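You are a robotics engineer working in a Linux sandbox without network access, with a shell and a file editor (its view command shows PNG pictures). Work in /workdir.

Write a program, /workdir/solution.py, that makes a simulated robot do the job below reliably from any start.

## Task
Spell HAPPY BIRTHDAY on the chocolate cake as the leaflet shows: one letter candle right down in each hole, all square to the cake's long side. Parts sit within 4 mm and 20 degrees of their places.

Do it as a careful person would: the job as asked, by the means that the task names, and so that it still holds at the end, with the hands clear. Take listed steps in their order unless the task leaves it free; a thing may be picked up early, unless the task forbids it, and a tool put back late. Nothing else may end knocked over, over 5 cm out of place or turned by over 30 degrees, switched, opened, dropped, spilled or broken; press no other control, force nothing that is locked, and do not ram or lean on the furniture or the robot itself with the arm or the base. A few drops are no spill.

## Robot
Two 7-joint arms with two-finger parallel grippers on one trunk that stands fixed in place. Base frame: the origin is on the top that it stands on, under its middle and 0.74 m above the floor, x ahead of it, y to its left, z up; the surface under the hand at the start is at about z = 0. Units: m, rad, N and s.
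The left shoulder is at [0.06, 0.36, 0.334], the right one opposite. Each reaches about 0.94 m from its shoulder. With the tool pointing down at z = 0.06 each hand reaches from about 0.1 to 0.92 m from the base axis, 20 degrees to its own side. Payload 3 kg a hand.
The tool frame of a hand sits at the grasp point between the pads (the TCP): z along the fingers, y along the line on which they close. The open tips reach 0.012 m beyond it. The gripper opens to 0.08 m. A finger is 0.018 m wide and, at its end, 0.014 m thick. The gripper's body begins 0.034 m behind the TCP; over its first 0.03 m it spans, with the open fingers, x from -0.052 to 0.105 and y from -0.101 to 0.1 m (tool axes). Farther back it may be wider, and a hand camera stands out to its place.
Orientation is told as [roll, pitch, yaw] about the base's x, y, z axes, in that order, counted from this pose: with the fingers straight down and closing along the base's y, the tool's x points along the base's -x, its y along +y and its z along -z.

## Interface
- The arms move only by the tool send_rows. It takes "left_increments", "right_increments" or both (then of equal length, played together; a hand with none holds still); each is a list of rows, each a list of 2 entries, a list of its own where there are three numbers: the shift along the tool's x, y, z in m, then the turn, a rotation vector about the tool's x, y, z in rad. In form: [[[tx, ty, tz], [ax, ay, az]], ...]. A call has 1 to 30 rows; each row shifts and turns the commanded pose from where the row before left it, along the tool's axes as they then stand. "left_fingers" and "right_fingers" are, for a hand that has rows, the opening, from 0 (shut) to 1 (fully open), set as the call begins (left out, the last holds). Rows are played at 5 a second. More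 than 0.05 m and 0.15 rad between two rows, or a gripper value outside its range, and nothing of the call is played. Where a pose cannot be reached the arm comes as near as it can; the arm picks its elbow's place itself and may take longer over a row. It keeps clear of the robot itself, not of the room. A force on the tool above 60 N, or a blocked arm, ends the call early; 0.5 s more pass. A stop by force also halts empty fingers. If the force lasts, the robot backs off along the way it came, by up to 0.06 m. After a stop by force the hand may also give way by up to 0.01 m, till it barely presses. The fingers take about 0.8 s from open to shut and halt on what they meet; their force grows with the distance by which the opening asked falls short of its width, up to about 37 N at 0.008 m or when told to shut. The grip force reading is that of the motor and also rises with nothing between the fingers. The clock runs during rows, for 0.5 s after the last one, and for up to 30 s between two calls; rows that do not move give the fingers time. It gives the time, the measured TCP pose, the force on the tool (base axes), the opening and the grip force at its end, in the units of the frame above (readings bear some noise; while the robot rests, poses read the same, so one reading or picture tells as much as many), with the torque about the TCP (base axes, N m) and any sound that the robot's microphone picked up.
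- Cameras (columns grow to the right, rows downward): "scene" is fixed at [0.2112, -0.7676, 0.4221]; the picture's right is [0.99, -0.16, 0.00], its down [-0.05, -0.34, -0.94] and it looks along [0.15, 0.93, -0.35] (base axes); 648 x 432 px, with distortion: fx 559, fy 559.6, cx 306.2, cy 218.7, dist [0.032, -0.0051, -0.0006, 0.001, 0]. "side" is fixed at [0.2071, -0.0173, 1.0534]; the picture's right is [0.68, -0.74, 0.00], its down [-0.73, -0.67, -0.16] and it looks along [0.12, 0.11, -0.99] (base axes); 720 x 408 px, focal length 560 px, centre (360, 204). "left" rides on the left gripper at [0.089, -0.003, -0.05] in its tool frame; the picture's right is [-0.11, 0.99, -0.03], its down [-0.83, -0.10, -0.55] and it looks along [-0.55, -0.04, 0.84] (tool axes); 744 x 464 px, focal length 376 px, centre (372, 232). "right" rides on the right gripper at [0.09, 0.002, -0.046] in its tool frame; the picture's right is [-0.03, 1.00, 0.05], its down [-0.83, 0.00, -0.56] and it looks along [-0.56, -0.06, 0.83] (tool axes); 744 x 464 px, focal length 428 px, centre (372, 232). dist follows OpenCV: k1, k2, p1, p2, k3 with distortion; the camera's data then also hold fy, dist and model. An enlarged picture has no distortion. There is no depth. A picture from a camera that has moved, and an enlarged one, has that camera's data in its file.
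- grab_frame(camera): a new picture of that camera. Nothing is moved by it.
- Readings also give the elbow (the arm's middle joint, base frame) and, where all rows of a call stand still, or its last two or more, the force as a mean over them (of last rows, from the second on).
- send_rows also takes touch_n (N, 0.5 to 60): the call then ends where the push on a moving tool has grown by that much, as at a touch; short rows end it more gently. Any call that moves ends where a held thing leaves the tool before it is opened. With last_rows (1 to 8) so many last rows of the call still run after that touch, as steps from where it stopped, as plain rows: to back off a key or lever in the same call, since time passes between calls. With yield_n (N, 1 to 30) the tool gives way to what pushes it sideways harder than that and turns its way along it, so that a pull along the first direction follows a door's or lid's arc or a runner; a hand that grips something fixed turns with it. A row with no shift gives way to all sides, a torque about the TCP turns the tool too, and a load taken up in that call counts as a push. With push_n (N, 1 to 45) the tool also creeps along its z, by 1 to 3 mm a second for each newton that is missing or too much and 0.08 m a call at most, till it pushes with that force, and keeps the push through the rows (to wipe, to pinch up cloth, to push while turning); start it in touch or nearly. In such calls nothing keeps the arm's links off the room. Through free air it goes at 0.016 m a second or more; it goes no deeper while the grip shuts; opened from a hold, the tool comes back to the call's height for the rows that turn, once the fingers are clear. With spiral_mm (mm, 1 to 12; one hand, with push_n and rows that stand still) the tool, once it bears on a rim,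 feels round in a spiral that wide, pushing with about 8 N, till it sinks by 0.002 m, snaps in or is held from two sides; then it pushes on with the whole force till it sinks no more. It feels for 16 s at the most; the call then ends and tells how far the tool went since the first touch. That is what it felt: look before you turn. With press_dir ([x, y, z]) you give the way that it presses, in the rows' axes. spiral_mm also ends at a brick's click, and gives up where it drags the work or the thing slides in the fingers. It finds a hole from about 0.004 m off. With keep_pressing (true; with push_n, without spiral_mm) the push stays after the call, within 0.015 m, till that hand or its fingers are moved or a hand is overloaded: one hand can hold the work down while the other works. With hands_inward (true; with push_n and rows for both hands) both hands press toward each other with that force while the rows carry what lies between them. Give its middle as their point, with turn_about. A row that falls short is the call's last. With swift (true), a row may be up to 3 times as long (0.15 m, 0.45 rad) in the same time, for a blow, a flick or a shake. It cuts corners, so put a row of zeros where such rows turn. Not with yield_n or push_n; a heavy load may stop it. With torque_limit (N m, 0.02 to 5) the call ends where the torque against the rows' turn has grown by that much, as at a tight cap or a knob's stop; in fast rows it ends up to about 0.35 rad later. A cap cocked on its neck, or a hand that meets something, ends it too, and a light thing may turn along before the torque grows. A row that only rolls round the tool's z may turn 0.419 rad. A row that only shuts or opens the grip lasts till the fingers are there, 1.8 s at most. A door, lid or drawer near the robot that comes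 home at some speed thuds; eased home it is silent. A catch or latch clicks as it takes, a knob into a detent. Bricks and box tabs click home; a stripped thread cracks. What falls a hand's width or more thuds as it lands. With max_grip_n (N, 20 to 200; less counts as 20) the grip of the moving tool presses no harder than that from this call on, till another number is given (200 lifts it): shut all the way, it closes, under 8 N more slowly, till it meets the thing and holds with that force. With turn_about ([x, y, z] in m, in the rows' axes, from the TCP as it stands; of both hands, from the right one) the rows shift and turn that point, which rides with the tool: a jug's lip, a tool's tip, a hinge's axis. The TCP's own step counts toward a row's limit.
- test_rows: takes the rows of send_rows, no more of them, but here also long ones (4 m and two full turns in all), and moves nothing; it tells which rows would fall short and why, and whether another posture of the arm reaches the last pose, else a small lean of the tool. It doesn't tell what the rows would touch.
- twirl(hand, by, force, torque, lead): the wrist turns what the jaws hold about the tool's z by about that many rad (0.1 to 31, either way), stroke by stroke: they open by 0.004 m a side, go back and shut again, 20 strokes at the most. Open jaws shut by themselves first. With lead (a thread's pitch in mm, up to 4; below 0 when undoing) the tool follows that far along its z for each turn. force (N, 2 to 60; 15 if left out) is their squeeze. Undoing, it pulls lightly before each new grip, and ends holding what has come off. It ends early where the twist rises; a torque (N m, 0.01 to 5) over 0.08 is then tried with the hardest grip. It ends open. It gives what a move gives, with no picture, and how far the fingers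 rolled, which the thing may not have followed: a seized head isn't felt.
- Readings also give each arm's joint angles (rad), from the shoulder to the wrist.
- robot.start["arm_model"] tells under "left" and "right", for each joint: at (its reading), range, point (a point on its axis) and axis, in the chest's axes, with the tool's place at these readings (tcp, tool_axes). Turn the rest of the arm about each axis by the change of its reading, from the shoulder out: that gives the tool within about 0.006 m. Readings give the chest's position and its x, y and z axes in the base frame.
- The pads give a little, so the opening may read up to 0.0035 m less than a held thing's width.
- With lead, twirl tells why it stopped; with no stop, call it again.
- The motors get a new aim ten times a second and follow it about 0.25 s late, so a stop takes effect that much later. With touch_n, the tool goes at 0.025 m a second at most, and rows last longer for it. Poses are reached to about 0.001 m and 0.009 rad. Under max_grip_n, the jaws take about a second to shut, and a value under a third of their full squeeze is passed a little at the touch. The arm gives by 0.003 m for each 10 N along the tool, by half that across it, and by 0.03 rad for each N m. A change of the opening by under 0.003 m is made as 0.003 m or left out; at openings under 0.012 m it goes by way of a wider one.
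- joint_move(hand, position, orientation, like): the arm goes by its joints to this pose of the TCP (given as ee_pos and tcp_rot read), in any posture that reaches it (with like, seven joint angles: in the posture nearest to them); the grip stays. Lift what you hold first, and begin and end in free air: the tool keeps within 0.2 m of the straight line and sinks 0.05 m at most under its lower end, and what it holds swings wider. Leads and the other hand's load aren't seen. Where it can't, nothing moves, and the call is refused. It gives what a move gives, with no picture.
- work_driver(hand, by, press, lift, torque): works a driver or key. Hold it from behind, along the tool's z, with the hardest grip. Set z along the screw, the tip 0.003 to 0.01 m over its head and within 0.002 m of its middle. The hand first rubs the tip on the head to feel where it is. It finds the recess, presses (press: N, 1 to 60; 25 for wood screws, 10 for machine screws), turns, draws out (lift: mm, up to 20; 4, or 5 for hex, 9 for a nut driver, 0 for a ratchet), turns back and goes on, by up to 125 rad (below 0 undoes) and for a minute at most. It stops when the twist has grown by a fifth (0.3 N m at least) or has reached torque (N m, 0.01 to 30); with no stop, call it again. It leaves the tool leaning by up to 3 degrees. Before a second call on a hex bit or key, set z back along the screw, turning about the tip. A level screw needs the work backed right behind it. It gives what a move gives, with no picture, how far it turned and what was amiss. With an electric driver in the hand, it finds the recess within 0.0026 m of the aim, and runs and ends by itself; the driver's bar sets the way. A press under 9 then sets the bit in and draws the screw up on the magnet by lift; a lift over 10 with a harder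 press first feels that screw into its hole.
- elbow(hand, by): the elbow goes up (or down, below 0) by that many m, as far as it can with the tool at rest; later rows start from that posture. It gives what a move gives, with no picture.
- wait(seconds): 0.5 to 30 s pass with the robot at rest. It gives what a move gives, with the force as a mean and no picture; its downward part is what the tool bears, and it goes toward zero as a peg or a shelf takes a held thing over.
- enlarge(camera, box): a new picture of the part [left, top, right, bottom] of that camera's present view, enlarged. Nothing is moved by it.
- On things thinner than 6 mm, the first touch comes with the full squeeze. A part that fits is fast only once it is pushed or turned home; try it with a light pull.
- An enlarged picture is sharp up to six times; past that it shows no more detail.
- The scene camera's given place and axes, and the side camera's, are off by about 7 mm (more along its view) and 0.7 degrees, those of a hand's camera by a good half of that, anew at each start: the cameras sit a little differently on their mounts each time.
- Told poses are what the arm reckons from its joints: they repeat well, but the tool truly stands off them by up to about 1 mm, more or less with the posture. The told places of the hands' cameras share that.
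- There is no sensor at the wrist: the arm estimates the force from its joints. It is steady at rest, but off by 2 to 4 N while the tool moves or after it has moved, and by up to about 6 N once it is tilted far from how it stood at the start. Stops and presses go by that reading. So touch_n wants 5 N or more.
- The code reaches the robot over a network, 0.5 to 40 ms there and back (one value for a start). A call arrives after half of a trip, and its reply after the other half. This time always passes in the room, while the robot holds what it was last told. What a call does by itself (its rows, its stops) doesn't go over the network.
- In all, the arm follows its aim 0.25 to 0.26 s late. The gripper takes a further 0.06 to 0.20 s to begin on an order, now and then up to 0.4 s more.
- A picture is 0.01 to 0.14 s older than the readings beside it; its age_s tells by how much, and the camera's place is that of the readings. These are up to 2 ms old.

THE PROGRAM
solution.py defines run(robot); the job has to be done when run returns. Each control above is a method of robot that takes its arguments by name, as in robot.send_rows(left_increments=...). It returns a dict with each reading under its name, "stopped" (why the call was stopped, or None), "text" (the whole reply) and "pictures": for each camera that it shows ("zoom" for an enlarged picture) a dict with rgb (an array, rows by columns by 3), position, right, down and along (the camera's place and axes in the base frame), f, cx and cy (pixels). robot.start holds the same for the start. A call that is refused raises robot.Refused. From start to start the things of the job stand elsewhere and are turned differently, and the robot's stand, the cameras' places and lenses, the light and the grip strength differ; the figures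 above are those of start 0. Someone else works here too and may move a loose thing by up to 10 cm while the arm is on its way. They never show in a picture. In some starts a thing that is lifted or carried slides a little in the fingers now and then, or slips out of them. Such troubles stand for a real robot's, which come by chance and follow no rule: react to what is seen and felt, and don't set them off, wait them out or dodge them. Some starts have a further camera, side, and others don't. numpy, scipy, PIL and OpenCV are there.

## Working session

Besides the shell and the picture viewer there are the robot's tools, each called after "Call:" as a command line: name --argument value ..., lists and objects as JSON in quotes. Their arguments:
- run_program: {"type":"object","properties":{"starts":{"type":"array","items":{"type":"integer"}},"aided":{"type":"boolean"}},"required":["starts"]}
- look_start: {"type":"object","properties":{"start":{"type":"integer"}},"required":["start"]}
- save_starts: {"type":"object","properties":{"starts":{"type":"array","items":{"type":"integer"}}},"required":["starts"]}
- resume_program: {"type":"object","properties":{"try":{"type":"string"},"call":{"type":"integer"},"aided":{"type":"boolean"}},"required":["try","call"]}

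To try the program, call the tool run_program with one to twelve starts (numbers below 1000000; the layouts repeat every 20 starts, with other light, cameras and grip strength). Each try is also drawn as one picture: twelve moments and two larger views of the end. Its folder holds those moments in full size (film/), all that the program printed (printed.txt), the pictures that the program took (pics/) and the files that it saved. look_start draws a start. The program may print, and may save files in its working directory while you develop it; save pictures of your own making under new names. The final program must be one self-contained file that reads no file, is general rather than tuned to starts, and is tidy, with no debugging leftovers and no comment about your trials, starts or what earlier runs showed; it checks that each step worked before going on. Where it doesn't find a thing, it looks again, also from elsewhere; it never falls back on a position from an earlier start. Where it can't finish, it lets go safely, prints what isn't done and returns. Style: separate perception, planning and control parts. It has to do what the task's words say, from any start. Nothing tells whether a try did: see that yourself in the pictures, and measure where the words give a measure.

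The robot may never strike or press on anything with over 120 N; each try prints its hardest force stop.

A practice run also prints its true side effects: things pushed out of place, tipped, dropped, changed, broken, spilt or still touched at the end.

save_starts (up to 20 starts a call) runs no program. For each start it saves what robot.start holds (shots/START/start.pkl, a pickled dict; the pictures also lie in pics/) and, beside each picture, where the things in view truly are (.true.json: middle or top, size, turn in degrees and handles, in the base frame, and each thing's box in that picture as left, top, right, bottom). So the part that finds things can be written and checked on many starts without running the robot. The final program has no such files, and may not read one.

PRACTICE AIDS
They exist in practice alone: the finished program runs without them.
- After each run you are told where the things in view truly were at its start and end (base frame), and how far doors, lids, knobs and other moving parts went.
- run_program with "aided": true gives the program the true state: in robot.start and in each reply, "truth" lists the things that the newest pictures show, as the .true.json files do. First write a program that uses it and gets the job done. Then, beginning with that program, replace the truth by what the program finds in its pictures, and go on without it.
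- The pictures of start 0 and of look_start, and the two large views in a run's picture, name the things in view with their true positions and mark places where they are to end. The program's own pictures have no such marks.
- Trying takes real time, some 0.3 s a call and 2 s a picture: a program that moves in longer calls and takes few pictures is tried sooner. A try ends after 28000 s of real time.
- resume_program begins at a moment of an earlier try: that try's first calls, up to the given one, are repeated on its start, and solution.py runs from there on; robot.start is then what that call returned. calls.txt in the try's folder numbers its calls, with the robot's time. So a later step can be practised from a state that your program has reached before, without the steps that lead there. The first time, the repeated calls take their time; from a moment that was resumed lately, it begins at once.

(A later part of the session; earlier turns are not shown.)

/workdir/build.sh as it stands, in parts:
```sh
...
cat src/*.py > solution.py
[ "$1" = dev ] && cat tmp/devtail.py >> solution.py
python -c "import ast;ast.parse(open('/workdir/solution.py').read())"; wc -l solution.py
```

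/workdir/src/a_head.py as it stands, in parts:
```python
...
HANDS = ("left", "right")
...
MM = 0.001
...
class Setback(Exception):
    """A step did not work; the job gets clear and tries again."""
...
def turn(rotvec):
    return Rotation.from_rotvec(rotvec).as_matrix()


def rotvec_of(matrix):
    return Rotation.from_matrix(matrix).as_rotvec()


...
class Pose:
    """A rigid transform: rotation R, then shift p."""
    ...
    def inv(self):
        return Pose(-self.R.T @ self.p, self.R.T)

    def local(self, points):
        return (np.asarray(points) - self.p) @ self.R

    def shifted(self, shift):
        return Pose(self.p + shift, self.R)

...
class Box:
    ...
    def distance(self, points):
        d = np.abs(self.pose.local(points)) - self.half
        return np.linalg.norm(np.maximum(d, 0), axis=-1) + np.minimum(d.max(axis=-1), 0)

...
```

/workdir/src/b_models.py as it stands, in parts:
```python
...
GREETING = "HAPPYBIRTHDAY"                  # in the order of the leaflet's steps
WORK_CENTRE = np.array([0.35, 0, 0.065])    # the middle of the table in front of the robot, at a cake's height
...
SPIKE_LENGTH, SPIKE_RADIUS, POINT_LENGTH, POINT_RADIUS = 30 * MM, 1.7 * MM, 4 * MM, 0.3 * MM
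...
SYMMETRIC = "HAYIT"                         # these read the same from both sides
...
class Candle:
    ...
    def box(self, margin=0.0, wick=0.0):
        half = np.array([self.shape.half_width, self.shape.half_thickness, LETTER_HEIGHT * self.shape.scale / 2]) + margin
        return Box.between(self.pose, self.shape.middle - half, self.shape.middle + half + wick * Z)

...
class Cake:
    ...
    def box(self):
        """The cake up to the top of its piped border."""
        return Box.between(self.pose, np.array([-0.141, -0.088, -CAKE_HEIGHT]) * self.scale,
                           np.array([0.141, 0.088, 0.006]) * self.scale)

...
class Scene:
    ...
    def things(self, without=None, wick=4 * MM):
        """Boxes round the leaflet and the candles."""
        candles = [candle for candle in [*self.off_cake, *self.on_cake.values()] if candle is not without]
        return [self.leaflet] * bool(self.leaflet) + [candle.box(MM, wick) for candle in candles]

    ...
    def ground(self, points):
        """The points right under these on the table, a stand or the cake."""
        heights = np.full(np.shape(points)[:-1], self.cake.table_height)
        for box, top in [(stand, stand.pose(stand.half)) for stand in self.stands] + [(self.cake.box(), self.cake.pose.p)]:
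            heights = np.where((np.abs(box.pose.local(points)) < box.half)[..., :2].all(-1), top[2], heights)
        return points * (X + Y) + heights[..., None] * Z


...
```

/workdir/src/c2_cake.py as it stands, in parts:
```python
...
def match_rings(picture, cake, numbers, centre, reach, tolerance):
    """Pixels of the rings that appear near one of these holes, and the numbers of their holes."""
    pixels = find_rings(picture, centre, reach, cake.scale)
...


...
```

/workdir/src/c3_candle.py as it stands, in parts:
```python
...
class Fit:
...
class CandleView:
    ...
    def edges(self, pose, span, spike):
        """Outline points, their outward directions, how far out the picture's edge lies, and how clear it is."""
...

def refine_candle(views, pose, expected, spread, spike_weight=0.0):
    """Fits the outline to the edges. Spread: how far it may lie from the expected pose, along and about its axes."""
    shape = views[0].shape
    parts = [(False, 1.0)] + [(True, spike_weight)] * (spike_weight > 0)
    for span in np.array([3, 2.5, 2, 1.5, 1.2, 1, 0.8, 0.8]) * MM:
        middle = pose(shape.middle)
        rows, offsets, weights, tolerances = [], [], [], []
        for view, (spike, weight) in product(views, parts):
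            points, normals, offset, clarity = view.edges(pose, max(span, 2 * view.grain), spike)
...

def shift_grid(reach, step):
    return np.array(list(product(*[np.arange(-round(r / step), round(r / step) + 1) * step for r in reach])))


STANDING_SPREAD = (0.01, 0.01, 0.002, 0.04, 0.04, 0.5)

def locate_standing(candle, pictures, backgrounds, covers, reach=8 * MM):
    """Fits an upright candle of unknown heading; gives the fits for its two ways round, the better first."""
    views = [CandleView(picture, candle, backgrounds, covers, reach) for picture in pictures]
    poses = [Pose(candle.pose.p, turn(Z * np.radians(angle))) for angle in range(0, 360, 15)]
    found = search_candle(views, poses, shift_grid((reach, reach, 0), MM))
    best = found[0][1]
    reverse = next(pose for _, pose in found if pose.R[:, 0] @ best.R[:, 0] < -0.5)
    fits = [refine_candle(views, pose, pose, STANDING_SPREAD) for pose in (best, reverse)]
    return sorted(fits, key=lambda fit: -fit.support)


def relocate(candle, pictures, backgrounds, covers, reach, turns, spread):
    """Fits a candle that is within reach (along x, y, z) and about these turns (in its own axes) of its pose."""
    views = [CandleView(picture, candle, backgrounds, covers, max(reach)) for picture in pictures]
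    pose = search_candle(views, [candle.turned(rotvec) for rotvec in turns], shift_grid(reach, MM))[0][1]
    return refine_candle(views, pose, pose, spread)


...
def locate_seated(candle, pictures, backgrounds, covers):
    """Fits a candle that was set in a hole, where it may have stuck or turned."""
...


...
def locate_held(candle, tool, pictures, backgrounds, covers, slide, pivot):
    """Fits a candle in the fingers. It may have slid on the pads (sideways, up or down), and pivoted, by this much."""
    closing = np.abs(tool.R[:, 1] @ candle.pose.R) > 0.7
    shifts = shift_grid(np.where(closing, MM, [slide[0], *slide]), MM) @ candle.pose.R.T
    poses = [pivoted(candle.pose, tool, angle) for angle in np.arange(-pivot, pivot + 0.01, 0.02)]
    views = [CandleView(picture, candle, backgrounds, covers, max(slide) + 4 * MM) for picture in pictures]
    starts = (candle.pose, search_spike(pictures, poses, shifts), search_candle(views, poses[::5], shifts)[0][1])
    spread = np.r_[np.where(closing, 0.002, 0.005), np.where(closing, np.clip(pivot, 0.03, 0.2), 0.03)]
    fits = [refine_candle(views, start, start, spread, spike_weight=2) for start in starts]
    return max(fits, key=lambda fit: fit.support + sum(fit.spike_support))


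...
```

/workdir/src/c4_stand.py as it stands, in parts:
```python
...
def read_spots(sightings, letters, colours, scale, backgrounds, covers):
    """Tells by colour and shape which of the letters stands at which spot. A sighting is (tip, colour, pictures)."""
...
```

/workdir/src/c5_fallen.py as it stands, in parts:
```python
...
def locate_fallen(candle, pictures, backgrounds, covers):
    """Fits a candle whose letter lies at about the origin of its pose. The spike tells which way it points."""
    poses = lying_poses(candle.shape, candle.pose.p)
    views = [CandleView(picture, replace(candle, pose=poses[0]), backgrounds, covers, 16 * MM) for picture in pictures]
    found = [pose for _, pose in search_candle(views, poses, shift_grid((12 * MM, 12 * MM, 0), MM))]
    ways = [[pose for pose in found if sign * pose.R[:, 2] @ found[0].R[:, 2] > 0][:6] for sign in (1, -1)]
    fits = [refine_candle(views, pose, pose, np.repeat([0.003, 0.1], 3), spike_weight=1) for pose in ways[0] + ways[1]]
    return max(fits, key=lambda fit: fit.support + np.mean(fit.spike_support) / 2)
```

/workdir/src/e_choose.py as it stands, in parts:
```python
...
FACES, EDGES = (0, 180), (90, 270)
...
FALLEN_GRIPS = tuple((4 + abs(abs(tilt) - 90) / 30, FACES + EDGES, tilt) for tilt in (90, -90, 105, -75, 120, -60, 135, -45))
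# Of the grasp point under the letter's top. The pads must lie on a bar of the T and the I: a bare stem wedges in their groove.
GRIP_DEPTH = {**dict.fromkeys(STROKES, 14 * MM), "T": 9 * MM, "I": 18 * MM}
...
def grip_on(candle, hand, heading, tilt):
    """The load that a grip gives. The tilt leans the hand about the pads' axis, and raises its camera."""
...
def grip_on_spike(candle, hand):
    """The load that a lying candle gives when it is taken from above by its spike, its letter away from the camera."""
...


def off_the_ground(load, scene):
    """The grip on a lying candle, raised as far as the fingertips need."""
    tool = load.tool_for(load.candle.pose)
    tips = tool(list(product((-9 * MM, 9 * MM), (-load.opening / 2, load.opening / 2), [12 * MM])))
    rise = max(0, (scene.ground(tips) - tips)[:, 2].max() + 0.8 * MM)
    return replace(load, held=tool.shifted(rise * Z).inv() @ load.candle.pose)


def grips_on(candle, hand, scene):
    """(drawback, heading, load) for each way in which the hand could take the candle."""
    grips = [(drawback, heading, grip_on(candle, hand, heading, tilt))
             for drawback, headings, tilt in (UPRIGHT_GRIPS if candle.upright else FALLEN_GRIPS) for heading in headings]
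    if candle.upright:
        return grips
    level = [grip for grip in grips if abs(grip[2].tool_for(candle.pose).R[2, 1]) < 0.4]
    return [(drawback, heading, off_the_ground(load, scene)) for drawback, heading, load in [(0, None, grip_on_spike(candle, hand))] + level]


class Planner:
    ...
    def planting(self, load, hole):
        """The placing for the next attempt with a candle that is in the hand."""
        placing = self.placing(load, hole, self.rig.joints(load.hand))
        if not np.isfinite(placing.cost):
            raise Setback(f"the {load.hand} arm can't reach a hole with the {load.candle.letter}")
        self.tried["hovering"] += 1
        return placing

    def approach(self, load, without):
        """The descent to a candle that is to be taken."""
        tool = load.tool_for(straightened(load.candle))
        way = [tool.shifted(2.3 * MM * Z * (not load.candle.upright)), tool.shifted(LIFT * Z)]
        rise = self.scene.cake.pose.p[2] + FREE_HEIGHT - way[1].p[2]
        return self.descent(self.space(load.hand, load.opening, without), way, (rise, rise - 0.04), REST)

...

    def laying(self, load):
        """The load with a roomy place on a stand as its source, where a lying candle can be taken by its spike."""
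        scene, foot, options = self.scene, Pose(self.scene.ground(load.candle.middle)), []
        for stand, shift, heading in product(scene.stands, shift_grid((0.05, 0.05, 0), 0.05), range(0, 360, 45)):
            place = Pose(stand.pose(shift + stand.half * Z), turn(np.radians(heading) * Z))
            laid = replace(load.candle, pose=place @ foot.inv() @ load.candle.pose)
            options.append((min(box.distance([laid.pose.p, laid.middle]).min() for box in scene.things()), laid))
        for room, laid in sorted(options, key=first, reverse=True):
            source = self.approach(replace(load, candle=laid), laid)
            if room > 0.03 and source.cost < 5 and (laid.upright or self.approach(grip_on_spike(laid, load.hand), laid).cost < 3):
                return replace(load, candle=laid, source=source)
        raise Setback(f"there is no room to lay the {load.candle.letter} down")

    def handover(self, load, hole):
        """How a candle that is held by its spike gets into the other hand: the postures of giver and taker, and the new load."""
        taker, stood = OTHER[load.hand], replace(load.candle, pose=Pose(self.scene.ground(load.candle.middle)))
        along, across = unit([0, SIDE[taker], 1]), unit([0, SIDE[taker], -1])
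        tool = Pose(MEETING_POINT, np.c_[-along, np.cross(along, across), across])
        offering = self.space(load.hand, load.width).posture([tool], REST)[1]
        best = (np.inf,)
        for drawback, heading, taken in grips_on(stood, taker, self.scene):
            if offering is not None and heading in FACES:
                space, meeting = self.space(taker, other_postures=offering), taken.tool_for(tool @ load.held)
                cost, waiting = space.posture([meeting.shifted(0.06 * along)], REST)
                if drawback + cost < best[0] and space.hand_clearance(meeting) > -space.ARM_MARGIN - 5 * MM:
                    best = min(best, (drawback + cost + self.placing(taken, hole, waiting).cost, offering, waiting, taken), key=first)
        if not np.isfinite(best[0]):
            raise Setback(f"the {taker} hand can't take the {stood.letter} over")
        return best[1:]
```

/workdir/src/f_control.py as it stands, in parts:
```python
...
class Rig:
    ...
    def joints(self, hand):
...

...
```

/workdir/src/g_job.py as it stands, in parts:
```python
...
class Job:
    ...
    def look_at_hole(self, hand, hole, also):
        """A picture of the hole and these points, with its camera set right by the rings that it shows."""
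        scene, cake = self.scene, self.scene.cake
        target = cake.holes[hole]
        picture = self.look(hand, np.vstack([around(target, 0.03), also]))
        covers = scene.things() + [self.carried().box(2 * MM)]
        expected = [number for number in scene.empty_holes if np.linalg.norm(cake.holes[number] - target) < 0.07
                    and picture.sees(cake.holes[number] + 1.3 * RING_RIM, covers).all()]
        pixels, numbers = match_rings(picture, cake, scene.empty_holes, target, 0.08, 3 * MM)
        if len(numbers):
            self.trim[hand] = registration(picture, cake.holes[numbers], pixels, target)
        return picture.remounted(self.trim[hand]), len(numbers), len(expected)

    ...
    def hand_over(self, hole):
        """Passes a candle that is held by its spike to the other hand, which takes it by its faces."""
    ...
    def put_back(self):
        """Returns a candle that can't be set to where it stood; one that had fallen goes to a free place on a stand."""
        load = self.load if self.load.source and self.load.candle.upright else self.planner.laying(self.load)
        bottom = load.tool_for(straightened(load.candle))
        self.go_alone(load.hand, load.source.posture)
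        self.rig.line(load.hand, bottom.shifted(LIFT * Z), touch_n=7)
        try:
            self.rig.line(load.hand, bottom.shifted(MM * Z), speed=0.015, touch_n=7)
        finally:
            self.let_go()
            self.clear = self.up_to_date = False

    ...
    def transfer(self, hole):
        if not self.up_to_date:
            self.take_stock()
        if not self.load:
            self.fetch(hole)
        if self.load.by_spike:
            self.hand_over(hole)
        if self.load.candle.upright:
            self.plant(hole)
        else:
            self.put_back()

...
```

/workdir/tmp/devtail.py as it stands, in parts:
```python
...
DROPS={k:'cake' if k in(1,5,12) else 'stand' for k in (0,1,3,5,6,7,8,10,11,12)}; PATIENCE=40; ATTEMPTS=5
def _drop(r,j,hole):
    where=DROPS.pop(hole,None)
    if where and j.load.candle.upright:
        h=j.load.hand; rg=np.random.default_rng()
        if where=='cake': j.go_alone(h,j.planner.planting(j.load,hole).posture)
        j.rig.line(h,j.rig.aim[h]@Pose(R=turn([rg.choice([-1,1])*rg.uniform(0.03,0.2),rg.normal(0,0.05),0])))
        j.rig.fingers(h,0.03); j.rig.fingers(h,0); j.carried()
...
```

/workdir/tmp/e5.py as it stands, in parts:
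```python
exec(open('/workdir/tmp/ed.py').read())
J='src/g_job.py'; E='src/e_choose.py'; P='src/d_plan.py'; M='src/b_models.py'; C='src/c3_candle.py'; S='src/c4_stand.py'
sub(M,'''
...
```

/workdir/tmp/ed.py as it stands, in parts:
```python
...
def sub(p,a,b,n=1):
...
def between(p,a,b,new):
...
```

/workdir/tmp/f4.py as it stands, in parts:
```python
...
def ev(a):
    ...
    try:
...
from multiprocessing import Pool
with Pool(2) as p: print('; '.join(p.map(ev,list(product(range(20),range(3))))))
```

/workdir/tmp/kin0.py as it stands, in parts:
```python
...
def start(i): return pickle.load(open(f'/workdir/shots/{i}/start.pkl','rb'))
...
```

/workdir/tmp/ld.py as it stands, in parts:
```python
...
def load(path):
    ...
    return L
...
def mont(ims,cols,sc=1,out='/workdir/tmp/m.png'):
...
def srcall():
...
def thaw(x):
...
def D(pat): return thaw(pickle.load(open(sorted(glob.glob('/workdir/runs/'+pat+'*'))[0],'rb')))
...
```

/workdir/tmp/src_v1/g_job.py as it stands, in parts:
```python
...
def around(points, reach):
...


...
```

```bash
cd /workdir && cat > tmp/e6.py <<'EOF'
exec(open('/workdir/tmp/ed.py').read())
J='src/g_job.py'; E='src/e_choose.py'; C='src/c3_candle.py'; F='src/c5_fallen.py'
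between(C,"def refine_candle(","def shift_grid",'''def refine_candle(views, start, spread, spike_weight=0.0, play=0.0):
    """Fits the outline to the edges.

    Spread: how far it may lie from the start, along and about its axes. Play: how far each view may be off the others.
    """
    shape, pose, drifts = views[0].shape, start, np.zeros((len(views), 3))
    parts = [(False, 1.0)] + [(True, spike_weight)] * (spike_weight > 0)
    stiffness = 1 / np.square(np.r_[spread, np.full(drifts.size, play + 1e-6)])
    for span in np.array([3, 2.5, 2, 1.5, 1.2, 1, 0.8, 0.8]) * MM:
        middle = pose(shape.middle)
        rows, offsets, weights, tolerances = [], [], [], []
        for (view, drift, own), (spike, weight) in product(zip(views, drifts, np.eye(len(views))), parts):
            points, normals, offset, clarity = view.edges(pose.shifted(drift), max(span, 2 * view.grain), spike)
            rows.append(np.c_[normals @ pose.R, np.cross(points - middle, normals) @ pose.R, np.kron(own, normals)])
            offsets.append(offset)
            weights.append(weight * clarity / (0.6 * MM + view.grain) ** 2)
            tolerances.append(np.full(len(offset), max(span / 4, 0.6 * view.grain)))
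        rows, offsets, weights, tolerances = map(np.concatenate, (rows, offsets, weights, tolerances))
        pull = np.r_[(start(shape.middle) - middle) @ pose.R, rotvec_of(pose.R.T @ start.R), -drifts.ravel()]
        step = np.zeros(len(pull))
        for slack in (3, 2, 1, 1):
            trust = weights / (1 + ((offsets - rows @ step) / (slack * tolerances)) ** 2)
            step = np.linalg.solve(rows.T * trust @ rows + np.diag(stiffness), rows.T * trust @ offsets + stiffness * pull)
        R = pose.R @ turn(step[3:6])
        pose, drifts = Pose(middle + pose.R @ step[:3] - R @ shape.middle, R), drifts + step[6:].reshape(-1, 3)

    def borne_out(view, seen, spike):
        points, _, offset, clarity = view.edges(seen, max(1.5 * MM, 3 * view.grain), spike)
        share = clarity * np.exp(-0.5 * (offset / max(0.35 * MM, 0.8 * view.grain)) ** 2)
        return share[seen.local(points)[:, 2] < 3 * POINT_LENGTH] if spike else share

    outline = np.concatenate([borne_out(view, pose.shifted(drift), False) for view, drift in zip(views, drifts)])
    points = [borne_out(view, pose.shifted(drift), True) for view, drift in zip(views, drifts) if spike_weight]
    return Fit(pose, outline.sum() / max(len(outline), 30), [share.sum() / max(len(share), 24) for share in points])


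''')
sub(C,"STANDING_SPREAD = (0.01, 0.01, 0.002, 0.04, 0.04, 0.5)","VIEW_PLAY = 0.5 * MM        # the arm's reckoning of its camera's place is a little off, differently in each posture")
sub(C,"refine_candle(views, pose, pose, STANDING_SPREAD)","refine_candle(views, pose, (0.01, 0.01, 0.002, 0.04, 0.04, 0.5), play=VIEW_PLAY)")
sub(C,"refine_candle(views, pose, pose, spread)","refine_candle(views, pose, spread, play=VIEW_PLAY * (len(views) > 1))")
sub(C,"refine_candle(views, start, start, spread,","refine_candle(views, start, spread,")
sub(F,"refine_candle(views, pose, pose, np.repeat([0.003, 0.1], 3), spike_weight=1)","refine_candle(views, pose, np.repeat([0.003, 0.1], 3), spike_weight=1, play=VIEW_PLAY)")
sub(J,"""        pixels, numbers = match_rings(picture, cake, scene.empty_holes, target, 0.08, 3 * MM)
""","""        tolerance = MM + 0.016 * np.linalg.norm(picture.camera.p - target)
        pixels, numbers = match_rings(picture, cake, scene.empty_holes, target, 0.08, tolerance)
""")
EOF
python tmp/e6.py; cat > tmp/c4.py <<'EOF'
exec(open('/workdir/tmp/ld.py').read()); srcall()
def one(a):
    global VIEW_PLAY
    d,VIEW_PLAY=a; d=d.split('/')[-1]
    a=D(d+'/*read_spots'); sc=a[-1]; S=[(t,c,[a[1][i] for i in P]) for t,c,P in a[0]]
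    C=read_spots(S,*a[2:7]); o=[]
    for c in C:
        s=min(S,key=lambda s:np.linalg.norm(s[0]-c.pose.p)); f,r=locate_standing(Candle(c.shape,Pose(s[0]),s[1]),s[2],a[5],a[6])
        o.append((f.support,1 if c.letter in SYMMETRIC else f.support-r.support))
    z=[]
    for f in sorted(glob.glob(f'/workdir/runs/{d}/*seated*'))[-8:]:
        b=thaw(pickle.load(open(f,'rb'))); r=locate_seated(*b); z.append((r.support,abs(r.pose.p[2]-b[0].pose.p[2])*1000))
    return f'{d[-3:]} {len(C)} sup {np.min(o,0)[0]:.2f} margin {np.min(o,0)[1]:.2f} seated {np.min(z,0)[0]:.2f} dz {np.max(z,0)[1]:.1f}'
from multiprocessing import Pool
with Pool(2) as p:
    for d in ['026_start116','030_start123','026_start102','026_start106','026_start104','026_start119']: print(' | '.join(p.map(one,[(d,0),(d,0.0005)])),flush=True)
EOF
time python tmp/c4.py
```

```text
116 13 sup 0.45 margin 0.10 seated 0.61 dz 1.8 | 116 13 sup 0.74 margin 0.27 seated 0.85 dz 1.2
123 13 sup 0.44 margin 0.11 seated 0.59 dz 1.3 | 123 13 sup 0.59 margin 0.14 seated 0.76 dz 1.3
102 13 sup 0.47 margin 0.18 seated 0.77 dz 1.2 | 102 13 sup 0.81 margin 0.29 seated 0.87 dz 1.3
106 13 sup 0.76 margin 0.31 seated 0.77 dz 1.5 | 106 13 sup 0.81 margin 0.38 seated 0.82 dz 1.3
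104 13 sup 0.75 margin 0.24 seated 0.80 dz 1.0 | 104 13 sup 0.78 margin 0.25 seated 0.82 dz 1.1
119 13 sup 0.71 margin 0.25 seated 0.83 dz 1.7 | 119 13 sup 0.77 margin 0.26 seated 0.87 dz 1.5
real	1m57.552s
user	3m48.011s
sys	0m3.437s
```

```bash
cd /workdir && F='s/ +/ /g; s/^ ?([0-9]+) [0-9]+ [0-9]+\/ ?[0-9]+/\1/; s/array//g'; awk '$1>=1784 && $1<=1893' runs/030_start131/log.txt | grep -E "confirm" | sed -E "$F" | cut -c1-150; cat > tmp/f8.py <<'EOF'
exec(open('/workdir/tmp/ld.py').read()); srcall()
ims=[]
for n in ('1797','1890','1913','2476'):
    sc,ld,corr,rd,pics=D(f'030_start131/d{n}_setb'); h='right' if n=='2476' else 'left'
    c=[c for c in sc.off_cake if c.letter=='Y'][0]
    print(n,rd[h+'_ee_pos'],rd[h+'_ft_force'],sc.cake.table_height,sc.cake.scale,c.pose.p,c.middle); ims.append(pics[-1].rgb)
print([ (t['foot_top_z']) for t in things(11) if 'cake' in t['name']])
for f in ['d1421','d1472','d2372','d2941','d3188']:
    r=locate_fallen(*D(f'030_start123/{f}_fallen')); print(f,round(r.support,2))
a=D('029_start106/d1350_keel'); ims=[ims[0],a[2].rgb]; mont(ims,2,0.7)
EOF
python tmp/f8.py; grep -n -A4 "" runs/030_start131/calls.txt | sed -n '1795,1798p' | cut -c1-200
```

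```text
1792 confirm Y sup 0.92 [] tip [-0. 0.2 -0. ] mid [-0. 0.1 -0. ] rot [ 0.1 0. -0. ] true err [-0.7 0.1 0.6] tilt 79 yaw -126.0
1794 confirm Y sup 0.93 [] tip [-0. -0.1 -0.3] mid [-0. -0.1 -0.3] rot [ 0. -0. -0.] true err [-1. -0.1 0.5] tilt 79 yaw -126.0
1885 confirm Y sup 0.94 [] tip [0. 0. 0.3] mid [0. 0. 0.3] rot [ 0. 0. -0.] true err [-0.7 0.6 0.7] tilt 79 yaw -126.0
1887 confirm Y sup 0.97 [] tip [-0. 0.4 0.3] mid [-0. 0.3 0.3] rot [0.1 0. 0. ] true err [-0.3 0.6 0.8] tilt 79 yaw -126.0
1797 [0.271, -0.1725, 0.0347] [0.3, -0.7, 2.3] -0.002612141506648069 0.9506187324685645 [ 0.2638 -0.1834 -0.0011] [ 0.2893 -0.1488  0.0072]
1890 [0.2903, -0.1468, 0.0366] [1.0, -0.1, 1.7] -0.002612141506648069 0.9506187324685645 [ 0.2645 -0.1827 -0.0007] [ 0.29   -0.1481  0.0074]
1913 [0.2714, -0.1733, 0.0347] [1.6, -0.8, 1.2] -0.002612141506648069 0.9506187324685645 [ 0.2639 -0.1836 -0.0008] [ 0.2893 -0.149   0.0073]
2476 [0.2903, -0.1474, 0.0348] [-0.3, 1.6, 2.3] -0.002612141506648069 0.9506187324685645 [ 0.2643 -0.1832 -0.0009] [ 0.2899 -0.1487  0.0072]
[[-0.003, 0.067]]
d1421 0.83
d1472 0.84
d2372 0.47
d2941 0.9
d3188 0.9
1795:1795 3333.9 s send_rows
1796:1796 3336.0 s joint_move
1797:1797 3338.1 s joint_move
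1798:1798 3340.2 s joint_move
```

View /workdir/tmp/m.png

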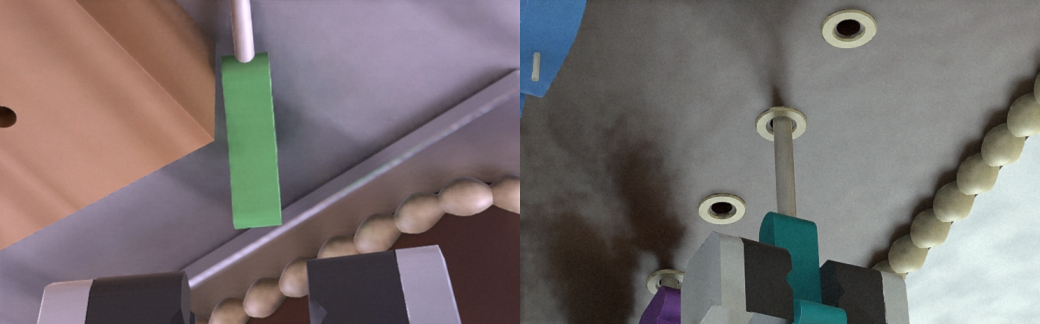

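```bash
cd /workdir && cat > tmp/e7.py <<'EOF'
exec(open('/workdir/tmp/ed.py').read())
J='src/g_job.py'; E='src/e_choose.py'; T='tmp/devtail.py'
sub(E,"rise = max(0, (scene.ground(tips) - tips)[:, 2].max() + 0.8 * MM)","rise = np.clip((scene.ground(tips) - tips)[:, 2].max() + 0.8 * MM, 0, 8 * MM)")
sub(E,'''    grips = [(drawback, heading, grip_on(candle, hand, heading, tilt))
''','''    grips = [(drawback + 5 * (heading in EDGES and candle.letter in FRAIL_EDGES), heading, grip_on(candle, hand, heading, tilt))
''')
sub(E,'''# Of the grasp point''','''FRAIL_EDGES = "AITY"                                # the round end of a stroke can wedge in the pads' groove, and crack
# Of the grasp point''')
between(E,"        placing = self.placing(load, hole, self.rig.joints(load.hand))","    def approach(",'''        for _ in range(5):
            placing = self.placing(load, hole, self.rig.joints(load.hand))
            self.tried["hovering"] += 1
            if np.isfinite(placing.cost):
                return placing
        raise Setback(f"the {load.hand} arm can't reach a hole with the {load.candle.letter}")

''')
between(E,"    def laying(","    def handover(",'''    def laying(self, load):
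        """The load with a roomy place on a stand or the table as its source, where a lying candle can be taken by its spike."""
        scene, foot, options = self.scene, Pose(self.scene.ground(load.candle.middle)), []
        for place, heading in product(scene.ground(WORK_CENTRE + shift_grid((0.1, 0.5, 0), 0.05)), range(0, 360, 45)):
            laid = replace(load.candle, pose=Pose(place, turn(np.radians(heading) * Z)) @ foot.inv() @ load.candle.pose)
            ends = [laid.pose.p, laid.middle]
            room = min(box.distance(ends).min() for box in scene.things() + [scene.cake.box()])
            if room > 0.025 and np.ptp(scene.ground(around(ends, 0.025))[:, 2]) < MM:
                options.append((0.05 * abs(place[1]) - min(room, 0.08), laid))
        for _, laid in sorted(options, key=first):
            source = self.approach(replace(load, candle=laid), laid)
            if source.cost < 6 and (laid.upright or any(self.approach(grip_on_spike(laid, hand), laid).cost < 3 for hand in HANDS)):
                return replace(load, candle=laid, source=source)
        raise Setback(f"there is no room to lay the {load.candle.letter} down")

''')
sub(J,'''        if self.load.by_spike:
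            self.hand_over(hole)
        if self.load.candle.upright:
''','''        wanted = self.load.candle.letter == GREETING[hole]
        if wanted and self.load.by_spike:
            self.hand_over(hole)
        if wanted and self.load.candle.upright:
''')
sub(J,"goes to a free place on a stand.","goes to a place with more room.")
between(T,"DROPS={","def _drop",'DROPS={}\n')
sub('tmp/f4.py',"product(range(20),range(3))","[(1,1),(2,0),(2,1),(4,2),(8,0),(10,0),(10,1),(17,2),(19,1),(12,2)]")
EOF
python tmp/e7.py && ./build.sh dev && time python tmp/f4.py
```

```text
2211 solution.py
(1, 1) Y lev1 twin; (2, 0) D lev2 laid left -> True 2.0 4s; (2, 1) B lev0 laid right -> True 1.8 4s; (4, 2) H lev1 laid left -> True 1.4 7s; (8, 0) H lev1 laid left -> True 1.8 12s; (10, 0) D lev2 !! no D was found within reach 0s; (10, 1) R lev2 laid left -> True 1.5 5s; (17, 2) H lev2 !! no H was found within reach 0s; (19, 1) B lev0 !! there is no room to lay the B down 3s; (12, 2) H lev1 laid right -> True 1.6 9s
real	0m30.048s
user	0m47.028s
sys	0m0.862s
```

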